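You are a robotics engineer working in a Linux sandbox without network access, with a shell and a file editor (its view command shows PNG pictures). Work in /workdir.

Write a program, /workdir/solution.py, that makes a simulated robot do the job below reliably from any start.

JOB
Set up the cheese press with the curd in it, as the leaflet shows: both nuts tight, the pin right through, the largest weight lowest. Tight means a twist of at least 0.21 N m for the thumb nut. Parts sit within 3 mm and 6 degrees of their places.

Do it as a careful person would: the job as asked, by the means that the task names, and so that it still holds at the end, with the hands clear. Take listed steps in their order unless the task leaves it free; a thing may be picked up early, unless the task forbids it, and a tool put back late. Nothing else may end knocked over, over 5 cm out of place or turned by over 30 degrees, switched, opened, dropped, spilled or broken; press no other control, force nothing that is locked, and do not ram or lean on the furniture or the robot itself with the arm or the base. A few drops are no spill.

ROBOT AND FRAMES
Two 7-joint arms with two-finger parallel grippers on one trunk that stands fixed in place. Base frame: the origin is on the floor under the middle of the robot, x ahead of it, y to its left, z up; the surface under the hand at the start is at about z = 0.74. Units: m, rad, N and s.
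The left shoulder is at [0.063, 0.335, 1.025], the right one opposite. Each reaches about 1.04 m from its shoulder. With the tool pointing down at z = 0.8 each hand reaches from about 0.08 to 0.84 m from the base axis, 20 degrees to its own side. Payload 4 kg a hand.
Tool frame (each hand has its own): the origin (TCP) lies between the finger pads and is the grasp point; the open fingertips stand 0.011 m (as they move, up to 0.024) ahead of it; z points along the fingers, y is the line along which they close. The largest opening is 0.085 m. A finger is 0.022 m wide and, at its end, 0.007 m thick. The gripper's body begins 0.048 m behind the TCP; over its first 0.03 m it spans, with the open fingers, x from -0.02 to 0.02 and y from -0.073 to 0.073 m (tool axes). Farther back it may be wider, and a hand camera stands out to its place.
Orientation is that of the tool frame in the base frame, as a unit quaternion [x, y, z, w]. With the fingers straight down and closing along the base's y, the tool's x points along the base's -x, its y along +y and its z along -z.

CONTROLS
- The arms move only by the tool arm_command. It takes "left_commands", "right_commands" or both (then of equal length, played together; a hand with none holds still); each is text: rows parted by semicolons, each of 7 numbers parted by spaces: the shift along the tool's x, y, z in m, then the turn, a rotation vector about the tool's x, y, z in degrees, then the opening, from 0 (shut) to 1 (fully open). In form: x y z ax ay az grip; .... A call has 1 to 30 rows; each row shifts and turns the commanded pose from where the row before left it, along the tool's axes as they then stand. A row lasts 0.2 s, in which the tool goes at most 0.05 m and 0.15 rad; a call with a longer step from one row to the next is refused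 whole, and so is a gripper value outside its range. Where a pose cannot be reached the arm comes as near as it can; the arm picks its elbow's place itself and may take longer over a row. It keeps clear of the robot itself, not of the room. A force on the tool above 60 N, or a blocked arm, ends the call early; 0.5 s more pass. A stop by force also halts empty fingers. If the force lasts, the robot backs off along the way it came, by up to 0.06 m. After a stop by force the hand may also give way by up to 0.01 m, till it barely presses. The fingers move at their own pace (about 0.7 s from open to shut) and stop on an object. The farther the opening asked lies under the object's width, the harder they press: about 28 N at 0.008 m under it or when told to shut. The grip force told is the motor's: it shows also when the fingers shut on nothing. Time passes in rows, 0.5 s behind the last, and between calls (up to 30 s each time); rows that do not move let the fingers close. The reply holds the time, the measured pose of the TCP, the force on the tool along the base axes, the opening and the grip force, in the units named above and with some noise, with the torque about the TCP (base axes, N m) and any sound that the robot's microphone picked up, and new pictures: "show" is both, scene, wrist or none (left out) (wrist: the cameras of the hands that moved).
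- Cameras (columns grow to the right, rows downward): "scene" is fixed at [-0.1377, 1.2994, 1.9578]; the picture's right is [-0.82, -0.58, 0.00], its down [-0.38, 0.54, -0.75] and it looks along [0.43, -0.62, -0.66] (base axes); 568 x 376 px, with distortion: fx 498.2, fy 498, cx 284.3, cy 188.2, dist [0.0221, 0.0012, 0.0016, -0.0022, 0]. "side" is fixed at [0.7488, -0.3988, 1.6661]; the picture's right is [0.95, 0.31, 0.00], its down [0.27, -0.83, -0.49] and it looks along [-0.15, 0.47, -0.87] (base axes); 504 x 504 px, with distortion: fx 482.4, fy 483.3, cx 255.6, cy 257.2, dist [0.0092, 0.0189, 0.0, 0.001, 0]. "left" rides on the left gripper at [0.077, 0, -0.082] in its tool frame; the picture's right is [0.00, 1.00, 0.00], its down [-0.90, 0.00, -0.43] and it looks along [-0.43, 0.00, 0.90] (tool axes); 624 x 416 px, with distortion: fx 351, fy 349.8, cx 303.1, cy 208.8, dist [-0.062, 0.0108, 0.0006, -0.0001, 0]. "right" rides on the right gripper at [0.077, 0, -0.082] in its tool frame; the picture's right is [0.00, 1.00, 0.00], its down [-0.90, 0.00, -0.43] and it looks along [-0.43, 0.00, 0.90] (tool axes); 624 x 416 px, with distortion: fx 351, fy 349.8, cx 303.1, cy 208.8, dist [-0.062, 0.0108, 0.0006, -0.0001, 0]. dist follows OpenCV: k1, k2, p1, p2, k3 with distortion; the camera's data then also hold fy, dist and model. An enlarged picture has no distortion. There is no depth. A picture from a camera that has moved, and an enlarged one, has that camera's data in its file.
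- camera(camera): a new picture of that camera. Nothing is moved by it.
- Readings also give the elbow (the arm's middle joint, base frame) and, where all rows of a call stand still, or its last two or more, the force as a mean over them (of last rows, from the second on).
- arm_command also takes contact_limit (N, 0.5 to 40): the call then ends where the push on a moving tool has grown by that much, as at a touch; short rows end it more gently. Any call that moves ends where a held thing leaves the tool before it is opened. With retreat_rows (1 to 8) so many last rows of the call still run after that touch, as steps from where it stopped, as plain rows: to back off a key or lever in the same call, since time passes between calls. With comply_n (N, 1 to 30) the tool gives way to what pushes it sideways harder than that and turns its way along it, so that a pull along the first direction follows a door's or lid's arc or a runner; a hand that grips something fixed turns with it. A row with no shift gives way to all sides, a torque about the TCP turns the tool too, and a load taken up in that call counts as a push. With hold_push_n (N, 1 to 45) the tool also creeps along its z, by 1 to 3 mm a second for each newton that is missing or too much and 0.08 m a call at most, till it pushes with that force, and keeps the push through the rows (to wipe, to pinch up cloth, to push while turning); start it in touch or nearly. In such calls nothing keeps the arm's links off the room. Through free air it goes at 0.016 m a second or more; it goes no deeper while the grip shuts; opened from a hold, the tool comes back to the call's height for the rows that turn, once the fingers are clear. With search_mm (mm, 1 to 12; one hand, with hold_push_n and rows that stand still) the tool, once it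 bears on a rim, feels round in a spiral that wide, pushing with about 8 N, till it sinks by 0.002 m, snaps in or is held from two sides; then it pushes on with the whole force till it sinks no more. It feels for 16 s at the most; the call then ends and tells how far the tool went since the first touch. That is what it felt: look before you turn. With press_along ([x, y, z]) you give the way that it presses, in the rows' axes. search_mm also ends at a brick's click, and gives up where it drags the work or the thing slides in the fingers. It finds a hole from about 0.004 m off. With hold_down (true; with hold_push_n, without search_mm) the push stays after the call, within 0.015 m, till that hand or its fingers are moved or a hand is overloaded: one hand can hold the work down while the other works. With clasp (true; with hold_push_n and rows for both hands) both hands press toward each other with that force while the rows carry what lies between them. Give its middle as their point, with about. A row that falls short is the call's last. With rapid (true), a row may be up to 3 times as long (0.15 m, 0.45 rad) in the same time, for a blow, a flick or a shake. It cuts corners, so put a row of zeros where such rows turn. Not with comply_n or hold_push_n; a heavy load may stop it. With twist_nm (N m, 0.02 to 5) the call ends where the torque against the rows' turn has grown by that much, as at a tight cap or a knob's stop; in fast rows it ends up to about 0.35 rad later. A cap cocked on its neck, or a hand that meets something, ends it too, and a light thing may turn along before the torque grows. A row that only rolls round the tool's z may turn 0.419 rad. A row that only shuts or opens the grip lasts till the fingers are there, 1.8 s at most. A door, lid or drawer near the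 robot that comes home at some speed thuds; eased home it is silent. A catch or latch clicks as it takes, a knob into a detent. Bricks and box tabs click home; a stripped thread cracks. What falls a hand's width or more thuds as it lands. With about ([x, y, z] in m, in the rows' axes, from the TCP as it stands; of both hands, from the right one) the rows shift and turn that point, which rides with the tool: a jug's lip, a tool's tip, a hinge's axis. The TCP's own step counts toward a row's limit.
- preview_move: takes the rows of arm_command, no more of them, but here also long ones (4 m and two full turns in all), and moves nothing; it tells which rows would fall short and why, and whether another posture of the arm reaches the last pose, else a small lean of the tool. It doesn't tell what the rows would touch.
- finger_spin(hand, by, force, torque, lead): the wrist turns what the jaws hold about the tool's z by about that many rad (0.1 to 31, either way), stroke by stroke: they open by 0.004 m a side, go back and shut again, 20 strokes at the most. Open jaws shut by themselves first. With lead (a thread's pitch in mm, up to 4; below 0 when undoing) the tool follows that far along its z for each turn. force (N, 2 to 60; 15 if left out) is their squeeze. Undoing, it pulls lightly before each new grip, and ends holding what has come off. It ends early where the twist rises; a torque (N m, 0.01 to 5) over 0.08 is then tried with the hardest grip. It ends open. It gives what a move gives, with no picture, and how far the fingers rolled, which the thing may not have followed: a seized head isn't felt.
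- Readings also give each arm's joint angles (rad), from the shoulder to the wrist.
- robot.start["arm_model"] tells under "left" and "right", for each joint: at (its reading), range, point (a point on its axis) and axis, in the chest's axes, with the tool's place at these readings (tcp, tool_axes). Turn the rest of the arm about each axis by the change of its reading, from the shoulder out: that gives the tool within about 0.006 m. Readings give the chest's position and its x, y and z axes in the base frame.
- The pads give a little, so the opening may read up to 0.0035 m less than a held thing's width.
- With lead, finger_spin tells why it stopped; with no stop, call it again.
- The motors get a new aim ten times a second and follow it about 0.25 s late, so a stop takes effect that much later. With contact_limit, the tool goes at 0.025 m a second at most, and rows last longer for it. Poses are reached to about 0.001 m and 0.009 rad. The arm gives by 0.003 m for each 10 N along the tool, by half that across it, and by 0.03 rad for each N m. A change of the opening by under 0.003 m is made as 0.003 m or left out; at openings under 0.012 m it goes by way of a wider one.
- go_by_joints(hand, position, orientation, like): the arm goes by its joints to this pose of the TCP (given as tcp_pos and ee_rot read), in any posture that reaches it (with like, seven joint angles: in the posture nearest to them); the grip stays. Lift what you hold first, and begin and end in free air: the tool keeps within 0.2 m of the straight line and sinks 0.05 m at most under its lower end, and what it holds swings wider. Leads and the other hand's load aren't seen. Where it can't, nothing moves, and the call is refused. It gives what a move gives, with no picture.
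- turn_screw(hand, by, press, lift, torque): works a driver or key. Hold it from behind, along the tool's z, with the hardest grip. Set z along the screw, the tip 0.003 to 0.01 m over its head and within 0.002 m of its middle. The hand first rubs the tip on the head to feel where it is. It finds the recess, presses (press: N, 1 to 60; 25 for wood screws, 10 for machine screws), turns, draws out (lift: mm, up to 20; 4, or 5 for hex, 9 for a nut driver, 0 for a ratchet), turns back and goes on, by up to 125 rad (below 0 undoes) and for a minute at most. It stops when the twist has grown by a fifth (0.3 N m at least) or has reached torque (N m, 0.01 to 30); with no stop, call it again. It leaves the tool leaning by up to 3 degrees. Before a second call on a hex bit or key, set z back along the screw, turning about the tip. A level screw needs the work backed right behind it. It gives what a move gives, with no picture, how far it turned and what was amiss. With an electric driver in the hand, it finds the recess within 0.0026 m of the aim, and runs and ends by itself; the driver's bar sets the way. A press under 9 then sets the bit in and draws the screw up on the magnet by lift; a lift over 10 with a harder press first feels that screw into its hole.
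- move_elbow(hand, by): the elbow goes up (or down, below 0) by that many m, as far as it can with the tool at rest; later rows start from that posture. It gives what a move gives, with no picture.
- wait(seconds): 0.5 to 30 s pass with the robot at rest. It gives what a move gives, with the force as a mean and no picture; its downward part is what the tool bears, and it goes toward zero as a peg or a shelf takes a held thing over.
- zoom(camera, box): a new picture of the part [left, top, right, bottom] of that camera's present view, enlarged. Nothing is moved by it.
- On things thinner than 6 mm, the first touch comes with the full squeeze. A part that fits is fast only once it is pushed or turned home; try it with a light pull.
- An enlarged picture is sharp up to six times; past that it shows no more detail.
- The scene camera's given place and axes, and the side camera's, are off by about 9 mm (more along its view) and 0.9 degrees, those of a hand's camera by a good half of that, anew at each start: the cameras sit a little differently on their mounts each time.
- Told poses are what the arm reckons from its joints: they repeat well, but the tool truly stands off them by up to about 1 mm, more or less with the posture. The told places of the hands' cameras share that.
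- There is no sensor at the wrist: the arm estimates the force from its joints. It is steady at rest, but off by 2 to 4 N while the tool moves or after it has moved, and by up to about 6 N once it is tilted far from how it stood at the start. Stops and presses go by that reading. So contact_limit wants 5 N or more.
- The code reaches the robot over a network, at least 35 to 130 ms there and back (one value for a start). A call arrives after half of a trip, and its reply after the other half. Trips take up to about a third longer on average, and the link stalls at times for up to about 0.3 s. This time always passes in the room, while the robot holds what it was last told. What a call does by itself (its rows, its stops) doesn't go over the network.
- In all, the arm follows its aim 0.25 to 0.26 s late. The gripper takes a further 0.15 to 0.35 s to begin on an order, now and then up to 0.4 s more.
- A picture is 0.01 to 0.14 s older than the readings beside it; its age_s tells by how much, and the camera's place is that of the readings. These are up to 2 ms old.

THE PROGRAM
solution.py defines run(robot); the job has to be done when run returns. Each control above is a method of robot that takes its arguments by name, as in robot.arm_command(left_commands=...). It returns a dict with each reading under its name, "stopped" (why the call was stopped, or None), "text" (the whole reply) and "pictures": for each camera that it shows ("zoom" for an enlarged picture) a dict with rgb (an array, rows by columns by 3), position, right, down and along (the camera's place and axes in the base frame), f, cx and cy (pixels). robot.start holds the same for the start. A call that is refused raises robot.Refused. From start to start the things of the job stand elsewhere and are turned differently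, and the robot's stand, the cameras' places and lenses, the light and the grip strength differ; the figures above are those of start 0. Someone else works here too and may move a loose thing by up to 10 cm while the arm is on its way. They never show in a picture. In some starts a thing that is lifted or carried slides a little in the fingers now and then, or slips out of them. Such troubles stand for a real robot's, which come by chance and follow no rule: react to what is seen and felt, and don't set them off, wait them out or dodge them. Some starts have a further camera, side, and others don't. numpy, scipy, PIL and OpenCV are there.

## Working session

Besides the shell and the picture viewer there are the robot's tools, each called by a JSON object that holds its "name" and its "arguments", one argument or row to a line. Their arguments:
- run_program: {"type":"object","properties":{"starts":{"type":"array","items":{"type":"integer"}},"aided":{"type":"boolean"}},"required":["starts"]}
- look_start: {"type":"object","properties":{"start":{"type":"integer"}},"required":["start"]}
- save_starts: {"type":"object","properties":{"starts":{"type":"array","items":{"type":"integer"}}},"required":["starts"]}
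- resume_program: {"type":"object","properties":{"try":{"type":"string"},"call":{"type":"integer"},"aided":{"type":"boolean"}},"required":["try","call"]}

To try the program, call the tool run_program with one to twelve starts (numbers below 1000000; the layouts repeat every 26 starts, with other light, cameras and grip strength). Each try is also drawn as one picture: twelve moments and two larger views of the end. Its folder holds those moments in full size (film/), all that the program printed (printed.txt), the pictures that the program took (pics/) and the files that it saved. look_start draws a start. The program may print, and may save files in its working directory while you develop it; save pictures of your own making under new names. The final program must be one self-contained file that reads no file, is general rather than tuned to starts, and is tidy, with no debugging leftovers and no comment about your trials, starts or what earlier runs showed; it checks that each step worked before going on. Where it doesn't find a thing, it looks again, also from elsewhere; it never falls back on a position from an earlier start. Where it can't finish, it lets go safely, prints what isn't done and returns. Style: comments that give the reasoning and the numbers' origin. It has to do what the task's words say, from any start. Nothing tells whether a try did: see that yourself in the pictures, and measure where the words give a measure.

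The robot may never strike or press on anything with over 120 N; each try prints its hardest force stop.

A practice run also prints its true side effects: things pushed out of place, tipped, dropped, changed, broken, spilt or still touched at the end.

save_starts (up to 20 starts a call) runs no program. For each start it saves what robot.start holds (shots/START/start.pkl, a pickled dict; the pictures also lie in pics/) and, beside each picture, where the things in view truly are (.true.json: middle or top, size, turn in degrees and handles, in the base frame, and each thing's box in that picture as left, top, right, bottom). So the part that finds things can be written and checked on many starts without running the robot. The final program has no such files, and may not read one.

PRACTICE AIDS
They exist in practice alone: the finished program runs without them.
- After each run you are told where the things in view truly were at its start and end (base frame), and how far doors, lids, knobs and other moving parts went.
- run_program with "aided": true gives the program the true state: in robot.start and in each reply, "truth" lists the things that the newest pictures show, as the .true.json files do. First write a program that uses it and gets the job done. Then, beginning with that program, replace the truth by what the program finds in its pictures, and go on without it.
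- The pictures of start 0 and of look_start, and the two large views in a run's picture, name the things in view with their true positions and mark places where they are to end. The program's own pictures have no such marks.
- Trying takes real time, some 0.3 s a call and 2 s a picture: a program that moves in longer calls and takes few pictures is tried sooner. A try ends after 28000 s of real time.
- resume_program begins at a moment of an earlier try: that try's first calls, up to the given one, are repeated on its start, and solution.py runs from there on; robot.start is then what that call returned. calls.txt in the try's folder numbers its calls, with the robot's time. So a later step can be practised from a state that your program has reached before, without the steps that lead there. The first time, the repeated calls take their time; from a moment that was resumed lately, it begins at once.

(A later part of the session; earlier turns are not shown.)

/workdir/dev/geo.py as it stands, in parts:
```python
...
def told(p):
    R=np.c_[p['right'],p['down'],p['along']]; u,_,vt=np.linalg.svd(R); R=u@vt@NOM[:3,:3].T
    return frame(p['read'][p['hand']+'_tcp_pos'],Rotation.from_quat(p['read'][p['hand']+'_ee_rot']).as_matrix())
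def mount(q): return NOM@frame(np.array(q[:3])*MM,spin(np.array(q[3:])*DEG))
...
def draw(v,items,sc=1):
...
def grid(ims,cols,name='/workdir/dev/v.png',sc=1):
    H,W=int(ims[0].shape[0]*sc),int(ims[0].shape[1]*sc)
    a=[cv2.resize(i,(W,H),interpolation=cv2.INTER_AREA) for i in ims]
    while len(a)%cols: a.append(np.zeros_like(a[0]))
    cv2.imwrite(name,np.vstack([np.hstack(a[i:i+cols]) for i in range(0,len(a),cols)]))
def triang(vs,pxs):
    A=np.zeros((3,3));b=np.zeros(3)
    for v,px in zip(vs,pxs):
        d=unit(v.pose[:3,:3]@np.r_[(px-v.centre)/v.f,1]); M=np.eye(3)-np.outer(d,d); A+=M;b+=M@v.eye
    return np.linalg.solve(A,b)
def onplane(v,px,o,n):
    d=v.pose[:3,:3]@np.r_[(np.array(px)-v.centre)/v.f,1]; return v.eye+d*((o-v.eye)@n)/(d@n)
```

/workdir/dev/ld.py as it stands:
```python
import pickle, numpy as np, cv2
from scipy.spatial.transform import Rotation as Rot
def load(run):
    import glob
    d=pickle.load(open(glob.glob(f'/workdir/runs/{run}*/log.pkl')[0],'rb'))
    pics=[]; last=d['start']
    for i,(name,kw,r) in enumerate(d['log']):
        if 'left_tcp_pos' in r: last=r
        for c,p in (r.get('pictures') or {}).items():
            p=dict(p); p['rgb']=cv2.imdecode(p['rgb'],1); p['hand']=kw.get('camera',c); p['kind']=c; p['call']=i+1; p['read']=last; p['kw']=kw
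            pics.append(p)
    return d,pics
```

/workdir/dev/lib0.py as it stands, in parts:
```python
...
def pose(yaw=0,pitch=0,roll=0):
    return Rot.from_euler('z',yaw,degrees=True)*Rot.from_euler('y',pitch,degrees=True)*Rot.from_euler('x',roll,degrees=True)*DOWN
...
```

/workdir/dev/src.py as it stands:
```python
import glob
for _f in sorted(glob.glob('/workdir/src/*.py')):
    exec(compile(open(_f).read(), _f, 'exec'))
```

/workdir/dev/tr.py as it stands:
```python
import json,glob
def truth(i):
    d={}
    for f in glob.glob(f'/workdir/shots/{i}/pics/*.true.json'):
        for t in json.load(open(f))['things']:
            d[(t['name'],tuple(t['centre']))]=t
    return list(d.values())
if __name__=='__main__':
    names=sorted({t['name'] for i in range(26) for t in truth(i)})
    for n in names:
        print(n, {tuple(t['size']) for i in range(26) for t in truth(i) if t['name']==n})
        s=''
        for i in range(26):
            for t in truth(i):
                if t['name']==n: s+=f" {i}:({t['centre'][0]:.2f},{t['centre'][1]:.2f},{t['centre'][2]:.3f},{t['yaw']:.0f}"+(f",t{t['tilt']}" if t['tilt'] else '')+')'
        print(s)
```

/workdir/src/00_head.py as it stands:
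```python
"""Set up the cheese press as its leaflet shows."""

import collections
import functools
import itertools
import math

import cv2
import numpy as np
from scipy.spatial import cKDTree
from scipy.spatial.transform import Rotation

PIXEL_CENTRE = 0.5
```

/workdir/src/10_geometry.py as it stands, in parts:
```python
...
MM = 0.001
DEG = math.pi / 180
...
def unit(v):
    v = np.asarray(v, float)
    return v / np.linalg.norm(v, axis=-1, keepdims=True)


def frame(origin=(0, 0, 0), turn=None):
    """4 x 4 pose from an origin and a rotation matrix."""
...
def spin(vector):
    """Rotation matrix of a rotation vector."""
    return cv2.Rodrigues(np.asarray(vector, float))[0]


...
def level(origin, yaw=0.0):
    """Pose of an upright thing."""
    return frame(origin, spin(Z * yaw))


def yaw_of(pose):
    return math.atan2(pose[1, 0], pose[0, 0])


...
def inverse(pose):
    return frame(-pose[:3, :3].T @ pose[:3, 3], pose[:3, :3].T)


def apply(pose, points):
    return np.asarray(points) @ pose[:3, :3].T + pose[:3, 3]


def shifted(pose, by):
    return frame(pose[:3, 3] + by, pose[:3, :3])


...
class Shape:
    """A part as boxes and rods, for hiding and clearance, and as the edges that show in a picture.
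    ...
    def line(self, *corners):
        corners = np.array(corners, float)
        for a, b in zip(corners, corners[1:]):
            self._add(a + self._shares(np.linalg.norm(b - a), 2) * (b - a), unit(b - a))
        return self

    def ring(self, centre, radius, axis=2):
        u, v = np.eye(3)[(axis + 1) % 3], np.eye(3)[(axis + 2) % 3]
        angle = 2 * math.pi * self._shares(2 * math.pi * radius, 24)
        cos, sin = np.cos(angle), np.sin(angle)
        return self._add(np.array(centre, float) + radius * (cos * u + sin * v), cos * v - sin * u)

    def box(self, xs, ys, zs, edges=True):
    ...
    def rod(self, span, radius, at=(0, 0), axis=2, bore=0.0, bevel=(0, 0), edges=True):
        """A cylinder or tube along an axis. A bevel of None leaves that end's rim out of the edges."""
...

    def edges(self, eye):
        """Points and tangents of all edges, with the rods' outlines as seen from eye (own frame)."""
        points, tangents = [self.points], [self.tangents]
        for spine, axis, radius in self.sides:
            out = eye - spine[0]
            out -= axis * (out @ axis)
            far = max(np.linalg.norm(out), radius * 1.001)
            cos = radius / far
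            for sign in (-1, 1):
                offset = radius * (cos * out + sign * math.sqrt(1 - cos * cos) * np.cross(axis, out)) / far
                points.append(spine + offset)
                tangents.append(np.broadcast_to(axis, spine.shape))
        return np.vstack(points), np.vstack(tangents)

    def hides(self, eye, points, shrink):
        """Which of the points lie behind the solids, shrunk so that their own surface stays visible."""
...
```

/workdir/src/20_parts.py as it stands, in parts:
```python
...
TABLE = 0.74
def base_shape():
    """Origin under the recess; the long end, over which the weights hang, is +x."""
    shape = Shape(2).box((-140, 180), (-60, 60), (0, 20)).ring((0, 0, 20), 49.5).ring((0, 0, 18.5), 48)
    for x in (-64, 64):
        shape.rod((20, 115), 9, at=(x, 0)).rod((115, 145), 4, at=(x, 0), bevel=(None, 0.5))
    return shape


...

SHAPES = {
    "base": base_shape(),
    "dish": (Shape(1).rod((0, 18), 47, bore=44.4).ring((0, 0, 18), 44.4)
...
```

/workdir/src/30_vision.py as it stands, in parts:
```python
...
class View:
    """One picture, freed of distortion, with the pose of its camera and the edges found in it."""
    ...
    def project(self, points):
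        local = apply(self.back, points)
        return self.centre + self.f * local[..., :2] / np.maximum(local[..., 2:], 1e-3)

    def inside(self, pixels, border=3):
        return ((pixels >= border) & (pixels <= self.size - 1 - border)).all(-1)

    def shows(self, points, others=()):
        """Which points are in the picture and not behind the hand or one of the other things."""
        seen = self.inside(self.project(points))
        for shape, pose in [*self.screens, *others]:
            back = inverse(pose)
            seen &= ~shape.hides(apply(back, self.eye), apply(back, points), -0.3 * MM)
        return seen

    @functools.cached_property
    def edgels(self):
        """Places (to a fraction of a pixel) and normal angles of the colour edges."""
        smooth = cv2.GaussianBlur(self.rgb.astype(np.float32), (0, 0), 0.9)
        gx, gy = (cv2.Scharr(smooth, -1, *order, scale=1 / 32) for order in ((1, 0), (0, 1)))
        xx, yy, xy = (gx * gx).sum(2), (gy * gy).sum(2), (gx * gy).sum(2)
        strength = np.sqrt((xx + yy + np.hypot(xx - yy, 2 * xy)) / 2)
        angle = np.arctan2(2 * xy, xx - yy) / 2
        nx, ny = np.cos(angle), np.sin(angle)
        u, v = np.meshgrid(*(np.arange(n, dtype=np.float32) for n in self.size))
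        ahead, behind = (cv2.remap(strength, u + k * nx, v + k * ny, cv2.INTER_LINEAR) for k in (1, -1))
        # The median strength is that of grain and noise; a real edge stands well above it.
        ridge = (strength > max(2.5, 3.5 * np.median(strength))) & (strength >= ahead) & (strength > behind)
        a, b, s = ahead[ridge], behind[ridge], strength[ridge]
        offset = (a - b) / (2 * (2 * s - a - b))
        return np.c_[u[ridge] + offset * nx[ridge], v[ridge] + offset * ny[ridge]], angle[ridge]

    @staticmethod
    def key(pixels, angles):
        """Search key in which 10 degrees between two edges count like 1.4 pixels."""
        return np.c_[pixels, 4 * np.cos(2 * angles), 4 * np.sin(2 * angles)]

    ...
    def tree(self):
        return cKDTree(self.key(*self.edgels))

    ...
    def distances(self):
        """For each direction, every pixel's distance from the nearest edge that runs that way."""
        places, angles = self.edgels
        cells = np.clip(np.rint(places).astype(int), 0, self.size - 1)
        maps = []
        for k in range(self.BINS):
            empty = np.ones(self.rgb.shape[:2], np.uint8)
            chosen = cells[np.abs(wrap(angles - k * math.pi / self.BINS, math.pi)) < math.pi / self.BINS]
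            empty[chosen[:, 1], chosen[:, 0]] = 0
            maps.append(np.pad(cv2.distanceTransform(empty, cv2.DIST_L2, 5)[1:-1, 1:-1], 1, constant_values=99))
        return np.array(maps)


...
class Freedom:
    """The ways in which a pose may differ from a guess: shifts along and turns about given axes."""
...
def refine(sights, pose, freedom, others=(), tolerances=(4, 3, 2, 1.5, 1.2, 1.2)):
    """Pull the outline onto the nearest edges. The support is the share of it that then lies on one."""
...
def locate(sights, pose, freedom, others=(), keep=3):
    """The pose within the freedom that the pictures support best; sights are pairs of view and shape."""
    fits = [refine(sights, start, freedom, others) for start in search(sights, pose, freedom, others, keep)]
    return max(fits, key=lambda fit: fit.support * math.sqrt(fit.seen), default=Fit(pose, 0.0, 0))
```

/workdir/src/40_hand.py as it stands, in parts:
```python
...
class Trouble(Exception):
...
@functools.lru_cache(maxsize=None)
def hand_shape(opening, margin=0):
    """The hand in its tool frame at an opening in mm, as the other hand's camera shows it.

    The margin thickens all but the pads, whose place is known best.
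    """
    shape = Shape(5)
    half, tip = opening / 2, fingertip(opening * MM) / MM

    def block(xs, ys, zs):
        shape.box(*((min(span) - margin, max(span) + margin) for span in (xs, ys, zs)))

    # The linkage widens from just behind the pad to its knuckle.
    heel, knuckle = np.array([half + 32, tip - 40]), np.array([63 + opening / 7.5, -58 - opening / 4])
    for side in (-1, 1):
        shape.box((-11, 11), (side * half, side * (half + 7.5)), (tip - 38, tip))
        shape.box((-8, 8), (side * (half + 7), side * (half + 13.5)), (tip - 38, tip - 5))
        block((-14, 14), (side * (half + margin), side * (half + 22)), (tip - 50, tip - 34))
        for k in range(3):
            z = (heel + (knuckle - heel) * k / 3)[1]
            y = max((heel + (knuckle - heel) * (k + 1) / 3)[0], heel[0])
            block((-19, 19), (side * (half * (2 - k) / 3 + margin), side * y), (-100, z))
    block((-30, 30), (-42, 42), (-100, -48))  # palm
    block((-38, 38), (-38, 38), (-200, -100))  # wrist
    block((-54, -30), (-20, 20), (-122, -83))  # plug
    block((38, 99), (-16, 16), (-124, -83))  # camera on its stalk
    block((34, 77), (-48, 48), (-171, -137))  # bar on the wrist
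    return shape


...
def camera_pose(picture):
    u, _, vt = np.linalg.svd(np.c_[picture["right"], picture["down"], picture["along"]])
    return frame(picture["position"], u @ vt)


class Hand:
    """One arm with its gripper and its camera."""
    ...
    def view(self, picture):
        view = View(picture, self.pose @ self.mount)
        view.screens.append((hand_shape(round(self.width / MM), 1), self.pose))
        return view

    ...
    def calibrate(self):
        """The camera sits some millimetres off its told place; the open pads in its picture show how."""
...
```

View /workdir/dev/v.png

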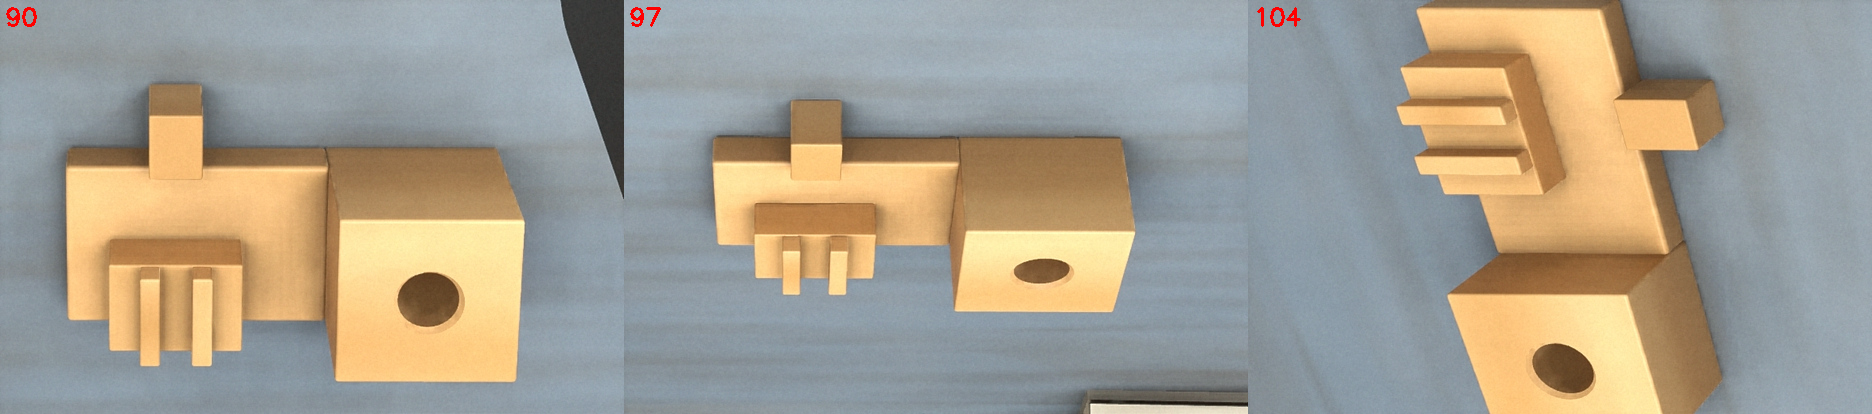

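```bash
cd /workdir; cat > /tmp/a.py <<'E'
exec(open('/workdir/dev/geo.py').read())
d,pics=load('009'); Q=pickle.load(open('/workdir/dev/ba009.pkl','rb'))
P=level([0.652,-0.21,0.74],-90*DEG)
V=[View(pics[i],told(pics[i])@mount(Q['right'])) for i in (90,97,104)]
def tri(name,a,b,c=None):
    px=[np.array(a,float),np.array(b,float)-[624,0]]+([np.array(c,float)-[1248,0]] if c else [])
    print(name,apply(inverse(P),triang(V[:len(px)],px))*1000)
tri('block top',(340,220),(966,231),(1630,294)); tri('block top',(524,220),(1135,231)); tri('block top',(336,380),(955,310),(1449,294))
tri('plate top',(67,167),(713,162),(1604,9)); tri('plate top',(68,319),(718,244),(1417,9))
tri('cradle',(109,265),(755,234),(1504,68)); tri('cradle',(242,265),(876,234)); tri('cradle',(109,350),(756,277),(1401,68))
tri('rib',(141,279),(783,251),(1503,106)); tri('rib',(159,365),(799,294)); tri('rib',(211,365),(846,294))
tri('rest',(149,116),(791,144),(1688,100)); tri('rest',(202,179),(841,179),(1629,149))
# card
def mountof(d,h):
    class R:
        start=d['start']
        def __init__(s): s.z=[p for p in pics if p['hand']==h][:2]
        def zoom(s,**k): return {'pictures':{'zoom':s.z.pop(0)}}
    H=Hand(R(),h); H.calibrate(); return H.mount
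d,pics=load('012_start18'); M={h:mountof(d,h) for h in ('left','right')}
V={k:View(pics[k],told(pics[k])@M[pics[k]['hand']]) for k in (5,6,9,10)}
def und(k,px):
    p=pics[k]; K=np.array([[p['f'],0,p['cx']-.5],[0,p['fy'],p['cy']-.5],[0,0,1]]); q=cv2.undistortPoints(np.array([[px]],float),K,np.array(p['dist']))[0,0]; return q*p['f']+V[k].centre
L=triang([V[5],V[6]],[und(5,(1785-1248,979-832)),und(6,(308,1396-1248))]); R=triang([V[9],V[10]],[und(9,(809-624,1413-1248)),und(10,(1668-1248,1410-1248))])
print(L*1000,R*1000,np.linalg.norm(L-R))
e=unit(L-R); 
F=frame((L+R)/2*[1,1,0]+[0,0,.74],np.c_[np.cross(e,Z),e,Z])
for k,px,o in ((9,(755-624,1),R),(10,(1747-1248,1),R),(6,(312,1),L),(9,(818-624,1268-1248),R),(5,(1785-1248,838-832),L),(10,(2,1288-1248),L)): print(k,apply(inverse(F),onplane(V[k],und(k,px),o,e))*1000)
# top edge from the scene camera
s=pickle.load(open('/workdir/shots/18/start.pkl','rb')); p=s['pictures']['scene']; v=View(p,camera_pose(p))
im=cv2.resize(v.rgb[:,:,::-1],None,fx=2,fy=2,interpolation=cv2.INTER_CUBIC)
W=np.linalg.norm(L-R)/2
for y in (-W,W):
    for l in range(0,360,40):
        u=v.project(apply(F,np.array([l*MM*math.sin(25*DEG),y,l*MM*math.cos(25*DEG)])))*2; cv2.circle(im,tuple(u.astype(int)),2,(0,0,255),-1)
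cv2.imwrite('/workdir/dev/v.png',im[100:600,200:900])
E
python /tmp/a.py
```

```text
block top [-10.63 -12.94  25.42]
block top [-50.22 -12.8   25.33]
block top [-10.81  27.04  25.08]
plate top [ 49.11 -12.77   7.17]
plate top [49.16 26.77  7.31]
cradle [39.2   5.57 16.17]
cradle [ 9.5   5.23 16.32]
cradle [39.26 27.15 16.32]
rib [32.23  5.22 20.77]
rib [28.16 26.41 21.29]
rib [16.46 26.45 21.24]
rest [ 30.32 -28.84  12.15]
rest [ 18.42 -12.91  11.82]
[805.2  164.02 751.8 ] [ 785.82 -255.27  750.9 ] 0.4197325765851124
9 [ 115.91 -209.84  163.93]
10 [ 102.42 -209.84  182.93]
6 [ 1328.18   209.89 -1875.64]
9 [ 185.46 -209.84    7.78]
5 [186.42 209.89   7.77]
10 [ 75.81 209.89 141.74]
```

View /workdir/dev/v.png

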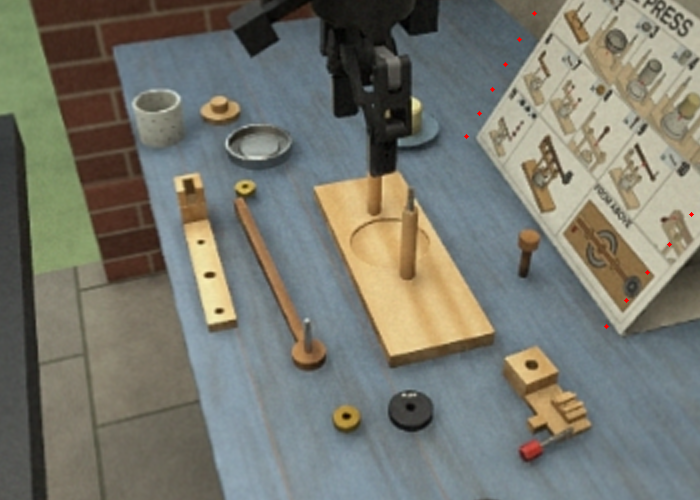

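```bash
cd /workdir; python - <<'E'
s=open('src/20_parts.py').read()
s=s.replace('''SHAPES = {
    "base": base_shape(),''','''def card_shape():
    """The leaflet, an A3 sheet on a stand that leans back by 35 degrees; origin under its lower edge."""
    shape = Shape(4).line((170, -210, 254), (0, -210, 11), (0, 210, 11), (170, 210, 254))
    for k in range(10):
        shape.box((17 * k, 190), (-210, 210), (0, 35 + 24.3 * k), edges=False)
    return shape


def holder_shape():
    """A wooden stand with a socket and a cradle for the pin. It is not needed, but is in the way."""
    shape = Shape().box((-50, -10), (-12, 28), (0, 26)).ring((-30, 8, 26), 7).box((-10, 50), (-12, 28), (0, 8))
    shape.box((10, 40), (6, 28), (8, 17)).box((19, 31), (-28, -12), (0, 12.5))
    return shape.box((17, 21), (6, 28), (17, 22)).box((29, 33), (6, 28), (17, 22))


SHAPES = {
    "leaflet": card_shape(),
    "holder": holder_shape(),
    "saucer": Shape(2).rod((0, 5), 45, edges=False).rod((5, 14), 55, bore=40, bevel=(None, 0)),
    "base": base_shape(),''')
s+='''ROUND = set(SHAPES) - {"leaflet", "holder", "base", "rail", "arm"}  # their turn about their own z does not matter
'''
open('src/20_parts.py','w').write(s)
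s=open('src/30_vision.py').read()
s=s.replace('''    def inside(self''','''    def onto(self, pixels, height):
        """Where the rays of these pixels meet a level plane."""
        rays = np.c_[(pixels - self.centre) / self.f, np.ones(len(pixels))] @ self.pose[:3, :3].T
        return self.eye + rays * (height - self.eye[2]) / np.minimum(rays[:, 2:], -1e-3)

    def inside(self''')
s+='''

def votes(views, shape, rest, area, any_turn, count):
    """Poses within an area of the table for which the pictures' edges vote most.

    rest is the thing's pose as it lies at x = y = 0. Every piece of edge in a picture is taken in
    turn for every level edge of the shape, which gives the thing's turn and place.
    """
    cell, turns = 3 * MM, 1 if any_turn else 120
    eye = apply(inverse(rest), apply(rest, shape.points.mean(0)) + 0.44 * Z)
    points, tangents = shape.edges(eye)
    keep = ~shape.hides(eye, points, 0.35 * MM) & (np.abs(tangents @ rest[2, :3]) < 0.5)
    points, tangents = apply(rest, points[keep]), tangents[keep] @ rest[:3, :3].T
    if any_turn:  # one point stands for each ring
        pick = np.unique(np.rint(np.c_[np.hypot(*points.T[:2]), points[:, 2]] / (0.5 * MM)), axis=0, return_index=True)[1]
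    else:
        pick = np.linspace(0, len(points) - 1, 50).astype(int)
    low, cells = np.array(area[0]), np.ceil((np.array(area[1]) - area[0]) / cell).astype(int)
    ballots = []
    for view in views:
        pixels, normals = view.edgels
        ahead = pixels + np.c_[-np.sin(normals), np.cos(normals)]
        for point, tangent in zip(points[pick], tangents[pick]):
            places = view.onto(pixels, point[2])
            along = view.onto(ahead, point[2]) - places
            yaws = np.arctan2(along[:, 1], along[:, 0]) - math.atan2(tangent[1], tangent[0])
            for yaw in (yaws, yaws + math.pi):
                origins = places[:, 0] + 1j * places[:, 1] - np.exp(1j * yaw) * complex(*point[:2])
                u, v = (np.floor((part - start) / cell).astype(int) for part, start in zip((origins.real, origins.imag), low))
                turn = np.rint(yaw * turns / (2 * math.pi)).astype(int) % turns
                ballots.append(((turn * cells[0] + u) * cells[1] + v)[(u >= 0) & (u < cells[0]) & (v >= 0) & (v < cells[1])])
    tally = np.bincount(np.concatenate(ballots), minlength=turns * cells.prod()).reshape(turns, *cells).astype(np.float32)
    tally = ndimage.gaussian_filter(tally, (0.6, 0.7, 0.7), mode=("wrap", "constant", "constant"), truncate=2)
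    best, best_turn = tally.max(0), tally.argmax(0)
    peaks = np.argwhere((best == ndimage.maximum_filter(best, 5)) & (best > 0))
    peaks = peaks[np.argsort(-best[tuple(peaks.T)])[:count]]
    return [level([*(low + (peak + 0.5) * cell), 0], best_turn[tuple(peak)] * 2 * math.pi / turns) @ rest for peak in peaks]
'''
open('src/30_vision.py','w').write(s)
s=open('src/00_head.py').read()
s=s.replace("from scipy.spatial import cKDTree","from scipy import ndimage\nfrom scipy.spatial import cKDTree")
open('src/00_head.py','w').write(s)
s=open('dev/geo.py').read()
s+='''
def mountof(d,pics,h):
    class R:
        start=d['start']
        def __init__(s): s.z=[p for p in pics if p['hand']==h][:2]
        def zoom(s,**k): return {'pictures':{'zoom':s.z.pop(0)}}
    H=Hand(R(),h); H.calibrate(); return H.mount
def viewof(p,M):
    T=told(p); v=View(p,T@M[p['hand']]); v.screens.append((hand_shape(round(p['read'][p['hand']+'_gripper_width']/MM),1),T)); return v
TN={'base':'cheese press base','dish':'whey dish','mould':'cheese mould','curd':'round of curd','follower':'wooden follower','rail':'head rail','first nut':'thumb nut','second nut':'thumb nut','plunger':'press plunger','arm':'press arm','pin':'pivot pin','large weight':'large iron weight','middle weight':'middle iron weight','small weight':'small iron weight','holder':'pin holder','saucer':'curd saucer'}
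CENTRE={'base':(20,0,72.5),'rail':(-27.5,0,32.5),'arm':(137,0,29),'pin':(0,0,12)}
def miss(name,pose,tr):
    c=apply(pose,np.array(CENTRE.get(name,(0,0,0)))*MM)
    return min((np.hypot(*(c[:2]-t['centre'][:2]))*1000 for t in tr if t['name']==TN.get(name)),default=-1)
'''
open('dev/geo.py','w').write(s)
E
cat > dev/t_votes.py <<'E'
exec(open('/workdir/dev/geo.py').read())
import time,sys
for st in map(int,sys.argv[1:]):
    d,pics=load(f'012_start{st}/'[:-1]); M={h:mountof(d,pics,h) for h in ('left','right')}
    V=[viewof(p,M) for p in pics[4:]]; tr=truth(st); print('start',st,[len(v.edgels[0]) for v in V])
    for name in SHAPES:
        if name in('second nut',): continue
        t0=time.time(); sh=SHAPES[name]
        rest=level((0,0,TABLE+(0.005 if name=='curd' else 0)))
        if name=='pin': rest=frame((0,0,TABLE+.0075),spin(Y*math.pi/2))
        C=votes(V,sh,rest,((0.3,-0.65),(1.05,0.7)),name in ROUND and name!='pin',8); t1=time.time()
        fr=Freedom([X*.005,Y*.005],[] if name in ROUND and name!='pin' else [Z*.05])
        F=[refine([(v,sh) for v in V],c,fr) for c in C]
        print(f'{name:14s} {t1-t0:.1f} {time.time()-t1:.1f}',' '.join(f"{f.support:.2f}/{miss(name,f.pose,tr):.0f}" for f in F))
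E
python dev/t_votes.py 2 18 7
```

```text
start 2 [11310, 10950, 12276, 11936, 10896, 9009, 11525, 11930]Traceback (most recent call last):
  File "/workdir/dev/t_votes.py", line 11, in <module>
    C=votes(V,sh,rest,((0.3,-0.65),(1.05,0.7)),name in ROUND and name!='pin',8); t1=time.time()
  File "/workdir/src/30_vision.py", line 220, in votes
    for point, tangent in zip(points[pick], tangents[pick]):
                              ~~~~~~^^^^^^
IndexError: index 0 is out of bounds for axis 0 with size 0
```

```bash
cd /workdir; python - <<'E'
s=open('src/20_parts.py').read()
a=s.index('def card_shape():'); b=s.index('def holder_shape():')
s=s[:a]+'''def card_shape():
    """The leaflet, an A3 sheet on a board; origin at its lower edge, x up the sheet."""
    shape = Shape(4).box((0, 297), (-210, 210), (-10, 0), edges=False)
    return shape.line((297, -210, 0), (0, -210, 0), (0, 210, 0), (297, 210, 0))


'''+s[b:]
open('src/20_parts.py','w').write(s)
s=open('dev/t_votes.py').read()
s=s.replace("        C=votes","        if name=='leaflet': rest=frame((0,0,TABLE+.011),spin(-Y*55*DEG))\n        C=votes")
open('dev/t_votes.py','w').write(s)
E
python dev/t_votes.py 2 18 7
```

```text
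start 2 [11310, 10950, 12276, 11936, 10896, 9009, 11525, 11930]
leaflet        0.9 0.3 0.41/-1 0.42/-1 0.38/-1 0.50/-1 0.47/-1 0.61/-1 0.23/-1 0.28/-1
holder         0.8 1.0 0.76/0 0.19/380 0.22/391 0.23/404 0.23/396 0.27/446 0.23/415 0.26/378
saucer         0.0 0.3 0.00/2 0.28/279 0.46/153 0.26/275 0.51/141 0.34/728 0.39/596 0.29/499
base           1.1 1.4 0.92/1 0.57/1 0.41/16 0.30/38 0.32/66 0.29/59 0.28/77 0.32/50
dish           0.1 1.0 0.78/2 0.19/628 0.26/243 0.00/309 0.00/151 0.00/137 0.08/506 0.00/151
mould          0.0 0.7 0.00/1 0.00/242 0.00/132 0.30/157 0.24/536 0.00/382 0.44/166 0.00/235
curd           0.0 0.4 0.00/2 0.00/161 0.00/156 0.00/250 0.00/141 0.22/686 0.22/669 0.00/168
follower       0.1 0.6 0.00/2 0.00/307 0.30/848 0.18/385 0.27/749 0.14/628 0.18/697 0.20/516
rail           0.9 0.9 0.89/1 0.50/33 0.54/11 0.48/12 0.45/7 0.34/43 0.36/52 0.40/35
first nut      0.1 0.5 0.83/0 0.67/2 0.34/75 0.38/113 0.33/67 0.28/233 0.24/227 0.33/74
plunger        0.0 0.4 0.84/1 0.25/323 0.00/532 0.31/321 0.02/324 0.33/112 0.26/297 0.00/555
arm            1.0 1.2 0.29/6 0.26/20 0.24/48 0.45/52 0.32/44 0.30/2 0.26/34 0.41/15
pin            0.9 0.5 0.42/417 0.34/433 0.29/250 0.35/432 0.45/361 0.37/382 0.21/378 0.25/241
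large weight   0.1 0.5 0.67/1 0.28/128 1.00/626 0.11/454 0.15/133 0.14/515 0.05/136 0.20/142
middle weight  0.1 0.5 0.65/1 0.31/77 0.23/115 0.25/126 0.22/327 0.23/389 0.10/18 0.21/170
small weight   0.1 0.4 0.64/178 0.72/1 0.34/80 0.19/363 0.19/117 0.16/426 0.22/239 0.17/131
start 18 [11481, 9590, 12866, 9622, 7641, 9227, 14463, 9294]
leaflet        0.9 0.4 0.17/-1 0.16/-1 0.13/-1 0.14/-1 0.13/-1 0.18/-1 0.19/-1 0.18/-1
holder         0.8 0.9 0.66/0 0.09/382 0.09/379 0.10/245 0.19/211 0.17/298 0.10/368 0.11/108
saucer         0.0 0.3 0.61/3 0.22/281 0.36/221 0.26/288 0.41/209 0.36/219 0.48/209 0.18/17
base           1.0 1.6 0.45/1 0.80/1 0.31/13 0.38/26 0.36/22 0.27/80 0.28/45 0.35/40
dish           0.1 1.1 0.52/1 0.19/668 0.27/221 0.00/119 0.21/294 0.15/214 0.26/16 0.08/238
mould          0.0 0.7 0.00/1 0.22/357 0.34/179 0.29/152 0.43/185 0.12/371 0.00/226 0.00/146
curd           0.0 0.4 0.62/2 0.19/213 0.06/220 0.07/192 0.00/281 0.00/271 0.17/669 0.60/215
follower       0.0 0.5 0.00/1 0.34/124 0.29/785 0.16/279 0.09/304 0.25/622 0.22/637 0.20/719
rail           0.9 1.1 0.08/316 0.12/283 0.14/289 0.11/294 0.08/311 0.07/309 0.09/321 0.11/268
first nut      0.1 0.4 0.72/1 0.76/0 0.29/306 0.29/229 0.24/98 0.33/98 0.32/179 0.18/109
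plunger        0.0 0.4 0.89/1 0.06/405 0.61/364 0.35/295 0.35/310 0.00/557 0.10/385 0.28/260
arm            1.0 1.2 0.19/212 0.14/211 0.12/215 0.13/223 0.13/210 0.22/218 0.14/214 0.15/215
pin            0.8 0.6 0.26/200 0.26/201 0.24/218 0.20/266 0.24/216 0.24/307 0.27/303 0.21/262
large weight   0.1 0.7 0.63/0 0.31/667 0.21/148 0.00/785 0.21/669 0.19/129 0.16/652 0.18/154
middle weight  0.1 0.5 0.62/0 0.21/146 0.26/156 0.25/515 0.32/127 0.18/181 0.14/533 0.14/504
small weight   0.1 0.4 0.68/275 0.63/2 0.30/179 0.17/81 0.28/236 0.19/248 0.20/675 0.14/673
start 7 [9653, 10614, 13209, 9911, 8486, 7599, 12357, 9982]
leaflet        0.9 0.4 0.28/-1 0.28/-1 0.31/-1 0.27/-1 0.27/-1 0.28/-1 0.28/-1 0.28/-1
holder         0.7 1.1 0.59/2 0.32/11 0.22/38 0.23/16 0.16/38 0.08/129 0.19/21 0.20/61
saucer         0.0 0.4 0.46/-1 0.35/-1 0.27/-1 0.23/-1 0.40/-1 0.17/-1 0.46/-1 0.25/-1
base           0.9 1.7 0.48/1 0.30/2 0.17/12 0.21/13 0.16/23 0.14/36 0.14/44 0.12/50
dish           0.1 1.5 0.61/1 0.18/679 0.26/145 0.12/396 0.18/276 0.24/158 0.25/280 0.18/156
mould          0.1 1.0 0.56/1 0.26/309 0.14/171 0.17/297 0.10/165 0.14/203 0.11/192 0.12/212
curd           0.0 0.4 0.29/164 0.28/145 0.25/163 0.48/1 0.37/314 0.30/154 0.18/668 0.14/688
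follower       0.0 0.6 0.29/276 0.79/0 0.23/835 0.16/592 0.16/580 0.18/604 0.20/458 0.17/419
rail           0.9 1.1 0.17/213 0.13/196 0.12/196 0.12/195 0.14/197 0.14/210 0.15/202 0.12/169
first nut      0.1 0.5 0.56/0 0.23/180 0.60/2 0.29/217 0.28/205 0.23/204 0.34/103 0.33/317
plunger        0.0 0.4 0.65/0 0.45/308 0.32/194 0.26/313 0.31/220 0.24/168 0.35/442 0.33/424
arm            0.8 1.2 0.41/8 0.36/36 0.39/23 0.16/121 0.33/51 0.16/122 0.17/123 0.17/126
pin            0.8 0.5 0.18/324 0.18/154 0.16/154 0.17/142 0.18/369 0.27/222 0.19/211 0.20/332
large weight   0.1 0.6 0.61/2 0.57/677 0.30/280 0.08/266 0.06/184 0.21/315 0.15/178 0.16/224
middle weight  0.1 0.6 0.58/2 0.27/286 0.33/128 0.22/73 0.11/18 0.07/118 0.20/172 0.14/161
small weight   0.1 0.5 0.52/76 0.23/124 0.55/2 0.21/314 0.09/208 0.10/124 0.24/268 0.11/255
```

```bash
cd /workdir; python - <<'E'
s=open('src/40_hand.py').read()
s=s.replace('''def hand_shape(opening, margin=0):
    """The hand in its tool frame at an opening in mm, as the other hand's camera shows it.

    The margin thickens all but the pads, whose place is known best.
    """''','''def hand_shape(opening, margin, whole=True):
    """The hand in its tool frame at an opening in mm, or only what stands before its own camera.

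    The margin thickens all but the pads, whose place is known best.
    """''')
s=s.replace('''    block((-38, 38), (-38, 38), (-200, -100))  # wrist
    block((-54, -30), (-20, 20), (-122, -83))  # plug
    block((38, 99), (-16, 16), (-124, -83))  # camera on its stalk
    block((34, 77), (-48, 48), (-171, -137))  # bar on the wrist
''','''    if whole:
        block((-38, 38), (-38, 38), (-200, -100))  # wrist
        block((-54, -30), (-20, 20), (-122, -83))  # plug
        block((38, 99), (-16, 16), (-124, -80))  # camera on its stalk
        block((34, 77), (-48, 48), (-171, -137))  # bar on the wrist
''')
s=s.replace("hand_shape(round(self.width / MM), 1), self.pose","hand_shape(round(self.width / MM), 1, False), self.pose")
open('src/40_hand.py','w').write(s)
s=open('dev/geo.py').read()
s=s.replace("/MM),1),T)","/MM),1,False),T)")
open('dev/geo.py','w').write(s)
s=open('src/30_vision.py').read()
s=s.replace('"""Places (to a fraction of a pixel) and normal angles of the colour edges."""','"""Places (to a fraction of a pixel), normal angles and strengths of the colour edges."""')
s=s.replace("v[ridge] + offset * ny[ridge]], angle[ridge]","v[ridge] + offset * ny[ridge]], angle[ridge], s")
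s=s.replace("cKDTree(self.key(*self.edgels))","cKDTree(self.key(*self.edgels[:2]))").replace("places, angles = self.edgels","places, angles, _ = self.edgels")
a=s.index('def votes(')
s=s[:a]+'''def unexplained(view, known):
    """The strong edges of a picture that do not lie on the hand or on known things. Grain is weaker."""
    pixels, angles, strengths = view.edgels
    pixels, angles = pixels[strengths > 9], angles[strengths > 9]
    keep = view.shows(view.onto(pixels, TABLE), known, 2.5 * MM)
    return pixels[keep], angles[keep]


def votes(edges, shape, rest, area, any_turn, count):
    """Poses within an area of the table for which most edges vote; edges holds view, pixels and angles.

    rest is the thing's pose as it lies anywhere. Every piece of edge in a picture is taken in turn
    for every level edge of the shape, which gives the thing's turn and place.
    """
    cell, turns = 3 * MM, 1 if any_turn else 120
    rest = shifted(rest, -apply(rest, shape.middle) * [1, 1, 0])
    eye = apply(inverse(rest), Z * (TABLE + 0.44))
    points, tangents = shape.edges(eye)
    keep = ~shape.hides(eye, points, 0.35 * MM) & (np.abs(tangents @ rest[2, :3]) < 0.5)
    points, tangents = apply(rest, points[keep]), tangents[keep] @ rest[:3, :3].T
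    if any_turn:  # one point stands for each ring
        rings = np.rint(np.c_[np.hypot(points[:, 0], points[:, 1]), points[:, 2]] / (0.5 * MM))
        pick = np.unique(rings, axis=0, return_index=True)[1]
    else:
        pick = np.linspace(0, len(points) - 1, 80).astype(int)
    low = np.array(area[0])
    size = (turns, *np.ceil((area[1] - low) / cell).astype(int))
    ballots = []
    for view, pixels, angles in edges:
        ahead = pixels + np.c_[-np.sin(angles), np.cos(angles)]
        for point, tangent in zip(points[pick], tangents[pick]):
            places = view.onto(pixels, point[2])
            along = view.onto(ahead, point[2]) - places
            yaws = np.arctan2(along[:, 1], along[:, 0]) - math.atan2(tangent[1], tangent[0])
            for yaw in (yaws, yaws + math.pi):
                arm = np.exp(1j * yaw) * complex(*point[:2])
                cells = np.c_[np.rint(yaw * turns / (2 * math.pi)) % turns,
                              (places[:, :2] - np.c_[arm.real, arm.imag] - low) // cell].astype(int)
                ballots.append(np.ravel_multi_index(cells[((cells >= 0) & (cells < size)).all(1)].T, size))
    tally = np.bincount(np.concatenate(ballots), minlength=np.prod(size)).reshape(size).astype(np.float32)
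    tally = ndimage.gaussian_filter(tally, (0.6, 0.7, 0.7), mode=("wrap", "constant", "constant"), truncate=2)
    best, best_turn = tally.max(0), tally.argmax(0)
    peaks = np.argwhere((best == ndimage.maximum_filter(best, 7)) & (best > 0))
    peaks = peaks[np.argsort(-best[tuple(peaks.T)])[:count]]
    return [level([*(low + (peak + 0.5) * cell), 0], best_turn[tuple(peak)] * 2 * math.pi / turns) @ rest
            for peak in peaks]
'''
s=s.replace("def shows(self, points, others=()):","def shows(self, points, others=(), margin=0.3 * MM):").replace("apply(back, points), -0.3 * MM)","apply(back, points), -margin)")
open('src/30_vision.py','w').write(s)
s=open('src/10_geometry.py').read()
s=s.replace('''    def edges(self, eye):''','''    @functools.cached_property
    def corners(self):
        """Corners of the box that holds all solids."""
        halves = [*self.boxes, *((centre, np.roll([half, radius, radius], axis))
                                 for centre, axis, half, radius, _ in self.rods)]
        spans = zip(np.min([c - h for c, h in halves], 0), np.max([c + h for c, h in halves], 0))
        return np.array(list(itertools.product(*spans)))

    @functools.cached_property
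    def middle(self):
        return self.corners.mean(0)

    def edges(self, eye):''')
open('src/10_geometry.py','w').write(s)
E
cat > dev/t_votes.py <<'E'
exec(open('/workdir/dev/geo.py').read())
import time,sys
for st in map(int,sys.argv[1:]):
    d,pics=load(f'012_start{st}/'[:-1]); M={h:mountof(d,pics,h) for h in ('left','right')}
    V=[viewof(p,M) for p in pics[4:]]; tr=truth(st); print('start',st); known=[]
    for name in ['base','leaflet','rail','arm','dish','mould','curd','follower','holder','large weight','middle weight','plunger','first nut','second nut','small weight','pin']:
        t0=time.time(); sh=SHAPES[name]
        rest=level((0,0,TABLE+(0.005 if name=='curd' else 0)))
        if name=='pin': rest=frame((0,0,TABLE+.0075),spin(Y*math.pi/2))
        if name=='leaflet': rest=frame((0,0,TABLE+.011),spin(-Y*55*DEG))
        rnd=name in ROUND and name!='pin'
        C=votes([(v,*unexplained(v,known)) for v in V],sh,rest,((0.3,-0.65),(1.15,0.7)),rnd,5); t1=time.time()
        fr=Freedom([X*.012,Y*.012],[] if rnd else [Z*.05],sh.middle)
        F=[locate([(v,sh) for v in V],c,fr,known,1) for c in C]
        print(f'{name:14s} {t1-t0:.1f} {time.time()-t1:.1f}',' '.join(f"{f.support:.2f}({f.seen})/{miss(name,f.pose,tr):.0f}" for f in F))
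        f=max(F,key=lambda f:f.support*math.sqrt(f.seen)); known.append((sh,f.pose))
        if name=='leaflet': print(f.pose[:3,3],yaw_of(f.pose)/DEG)
    ims=[draw(v,[(s,p,[k for k in known if k[1] is not p]) for s,p in known]) for v in V]
    grid([ims[k] for k in (0,2,3,4,6,7)],3,f'/workdir/dev/s{st}.png')
E
python dev/t_votes.py 18 7
```

```text
start 18
base           2.1 1.1 0.72(5235)/0 0.53(5355)/40 0.29(5464)/17 0.28(5151)/40 0.34(5393)/9
leaflet        1.5 0.3 0.46(521)/-1 0.70(480)/-1 0.70(480)/-1 0.50(465)/-1 0.44(537)/-1
[ 0.79 -0.04  0.75] -2.5193247381576245
rail           0.9 0.8 0.37(1908)/38 0.73(1460)/0 0.28(2206)/95 0.37(1908)/38 0.19(2001)/97
arm            1.1 1.0 0.68(2179)/1 0.43(2023)/40 0.43(2083)/22 0.42(2158)/32 0.43(2146)/30
dish           0.2 1.3 0.68(3744)/1 0.25(6385)/207 0.19(3895)/669 0.17(2175)/127 0.21(6170)/216
mould          0.2 0.9 0.25(3478)/354 0.66(804)/1 0.09(3564)/365 0.05(4036)/353 0.15(3213)/355
curd           0.2 0.5 0.47(1734)/1 0.35(668)/280 0.31(667)/271 0.23(1084)/671 0.09(1127)/653
follower       0.2 0.6 0.82(876)/1 0.24(1359)/787 0.24(876)/622 0.22(1725)/715 0.23(1274)/211
holder         1.0 1.1 0.66(2824)/0 0.19(2810)/23 0.11(2710)/48 0.18(2830)/49 0.27(2419)/44
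large weight   0.3 0.9 0.63(1564)/1 0.31(1430)/143 0.09(1574)/110 0.06(2239)/360 0.31(1511)/149
middle weight  0.3 0.8 0.61(1236)/1 0.10(1356)/122 0.28(810)/185 0.21(1518)/538 0.06(2337)/244
plunger        0.3 0.7 0.75(1044)/0 0.27(620)/364 0.24(730)/407 0.35(504)/295 0.36(496)/310
first nut      0.4 1.4 0.70(981)/1 0.76(655)/0 0.28(1314)/184 0.13(1727)/228 0.31(643)/182
second nut     0.5 1.0 0.76(655)/0 0.28(1314)/184 0.13(1727)/228 0.31(643)/182 0.17(1606)/242
small weight   0.3 0.7 0.63(696)/2 0.15(1355)/177 0.16(1835)/671 0.13(1793)/673 0.14(1526)/703
pin            0.9 1.1 0.51(1319)/3 0.24(798)/249 0.18(1909)/560 0.15(1897)/538 0.27(668)/1018
start 7
base           1.7 1.2 0.51(4463)/1 0.35(4581)/40 0.25(4506)/13 0.23(4580)/48 0.16(4729)/76
leaflet        1.6 0.3 0.31(555)/-1 0.50(427)/-1 0.28(562)/-1 0.44(430)/-1 0.34(428)/-1
[0.85 0.06 0.75] 2.3961309834841975
rail           1.0 0.8 0.53(2090)/1 0.35(2316)/19 0.31(2228)/76 0.19(3076)/75 0.17(2818)/54
arm            1.1 1.0 0.58(2847)/1 0.31(2959)/35 0.39(2860)/23 0.32(2829)/65 0.24(2888)/119
dish           0.2 1.2 0.62(4706)/0 0.18(4149)/679 0.29(4065)/143 0.18(2251)/276 0.10(5794)/399
mould          0.2 1.0 0.57(1778)/0 0.27(1921)/310 0.14(2247)/289 0.23(1905)/315 0.28(786)/374
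curd           0.2 0.6 0.51(689)/1 0.30(664)/156 0.26(664)/139 0.20(1330)/687 0.18(1182)/668
follower       0.2 0.7 0.80(858)/0 0.25(1657)/833 0.20(2321)/591 0.18(2533)/604 0.22(1315)/424
holder         1.0 1.2 0.58(3470)/1 0.21(3881)/38 0.17(4100)/41 0.23(3939)/15 0.17(4217)/43
large weight   0.3 0.8 0.61(1798)/1 0.32(2672)/279 0.32(2682)/279 0.24(1376)/312 0.07(2264)/195
middle weight  0.3 0.8 0.59(2348)/2 0.37(1194)/129 0.58(2347)/2 0.12(1760)/123 0.16(1612)/126
plunger        0.3 0.7 0.65(776)/0 0.45(453)/308 0.33(651)/194 0.31(508)/220 0.23(731)/168
first nut      0.3 0.7 0.56(974)/0 0.60(583)/2 0.32(985)/104 0.23(1472)/253 0.12(1483)/261
second nut     0.3 0.8 0.60(583)/2 0.32(985)/104 0.23(1472)/253 0.12(1483)/261 0.18(1391)/246
small weight   0.3 0.8 0.53(1029)/1 0.18(1421)/210 0.09(1528)/468 0.26(355)/225 0.09(1932)/437
pin            0.9 0.9 0.45(1488)/2 0.23(976)/476 0.22(938)/497 0.30(1279)/19 0.26(985)/269
```

```bash
cd /workdir; cat > /tmp/a.py <<'E'
exec(open('/workdir/dev/geo.py').read())
for st in (0,2,4,7,17,18):
    d,pics=load(f'012_start{st}'); M={h:mountof(d,pics,h) for h in ('left','right')}; tr=truth(st)
    for h in ('left','right'):
        A=[];B=[];S=[]
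        for p in pics[4:]:
            if p['hand']!=h: continue
            v=viewof(p,M)
            for n in ('dish','mould','follower','large weight','middle weight','small weight','first nut','plunger'):
                for t in tr:
                    if t['name']!=TN[n]: continue
                    P=level([*t['centre'][:2],TABLE]); sh=SHAPES[n]
                    if not v.shows(apply(P,sh.corners)).all(): continue
                    f=locate([(v,sh)],P,Freedom([X*.006,Y*.006]),keep=1)
                    if f.support>.55: A.append((P[:3,3]-v.eye)[:2]); B.append((f.pose-P)[:2,3]*1000); S.append(f.support)
        A,B=np.array(A),np.array(B)
        # offset, scale, rotation
        J=np.vstack([np.c_[np.ones(len(A)),0*A[:,0],A[:,0],-A[:,1]],np.c_[0*A[:,0],np.ones(len(A)),A[:,1],A[:,0]]]); x=np.linalg.lstsq(J,B.T.ravel(),rcond=None)[0]
        print(st,h,len(A),'offset',x[:2],'height err mm %.1f'%(x[2]*.44),'rot deg %.2f'%(x[3]/1000/DEG),'res %.2f'%np.std(J@x-B.T.ravel()),'sup %.2f %.2f'%(np.mean(S),np.min(S)))
E
python /tmp/a.py
```

```text
0 left 13 offset [ 0.3  -0.35] height err mm 0.6 rot deg 0.09 res 0.50 sup 0.82 0.72
0 right 13 offset [-0.61 -0.26] height err mm 0.4 rot deg 0.07 res 0.56 sup 0.80 0.70
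2 left 10 offset [-0.61 -0.43] height err mm -0.4 rot deg 0.04 res 0.48 sup 0.80 0.69
2 right 13 offset [-0.2   0.49] height err mm 1.8 rot deg 0.05 res 0.47 sup 0.81 0.72
4 left 14 offset [1.18 0.02] height err mm 1.4 rot deg -0.08 res 0.64 sup 0.80 0.57
4 right 14 offset [-0.55 -0.13] height err mm 1.1 rot deg -0.03 res 0.56 sup 0.81 0.71
7 left 12 offset [0.17 0.05] height err mm 1.3 rot deg 0.06 res 0.41 sup 0.78 0.59
7 right 11 offset [-1.55 -1.25] height err mm 0.7 rot deg 0.27 res 0.72 sup 0.75 0.67
17 left 11 offset [-0.87 -0.22] height err mm -0.4 rot deg 0.05 res 0.46 sup 0.80 0.68
17 right 15 offset [-0.34  0.41] height err mm 0.7 rot deg -0.07 res 0.45 sup 0.79 0.72
18 left 7 offset [0.62 0.05] height err mm 0.7 rot deg 0.14 res 0.27 sup 0.84 0.78
18 right 13 offset [-0.19 -0.57] height err mm 1.5 rot deg 0.01 res 0.49 sup 0.74 0.61
```

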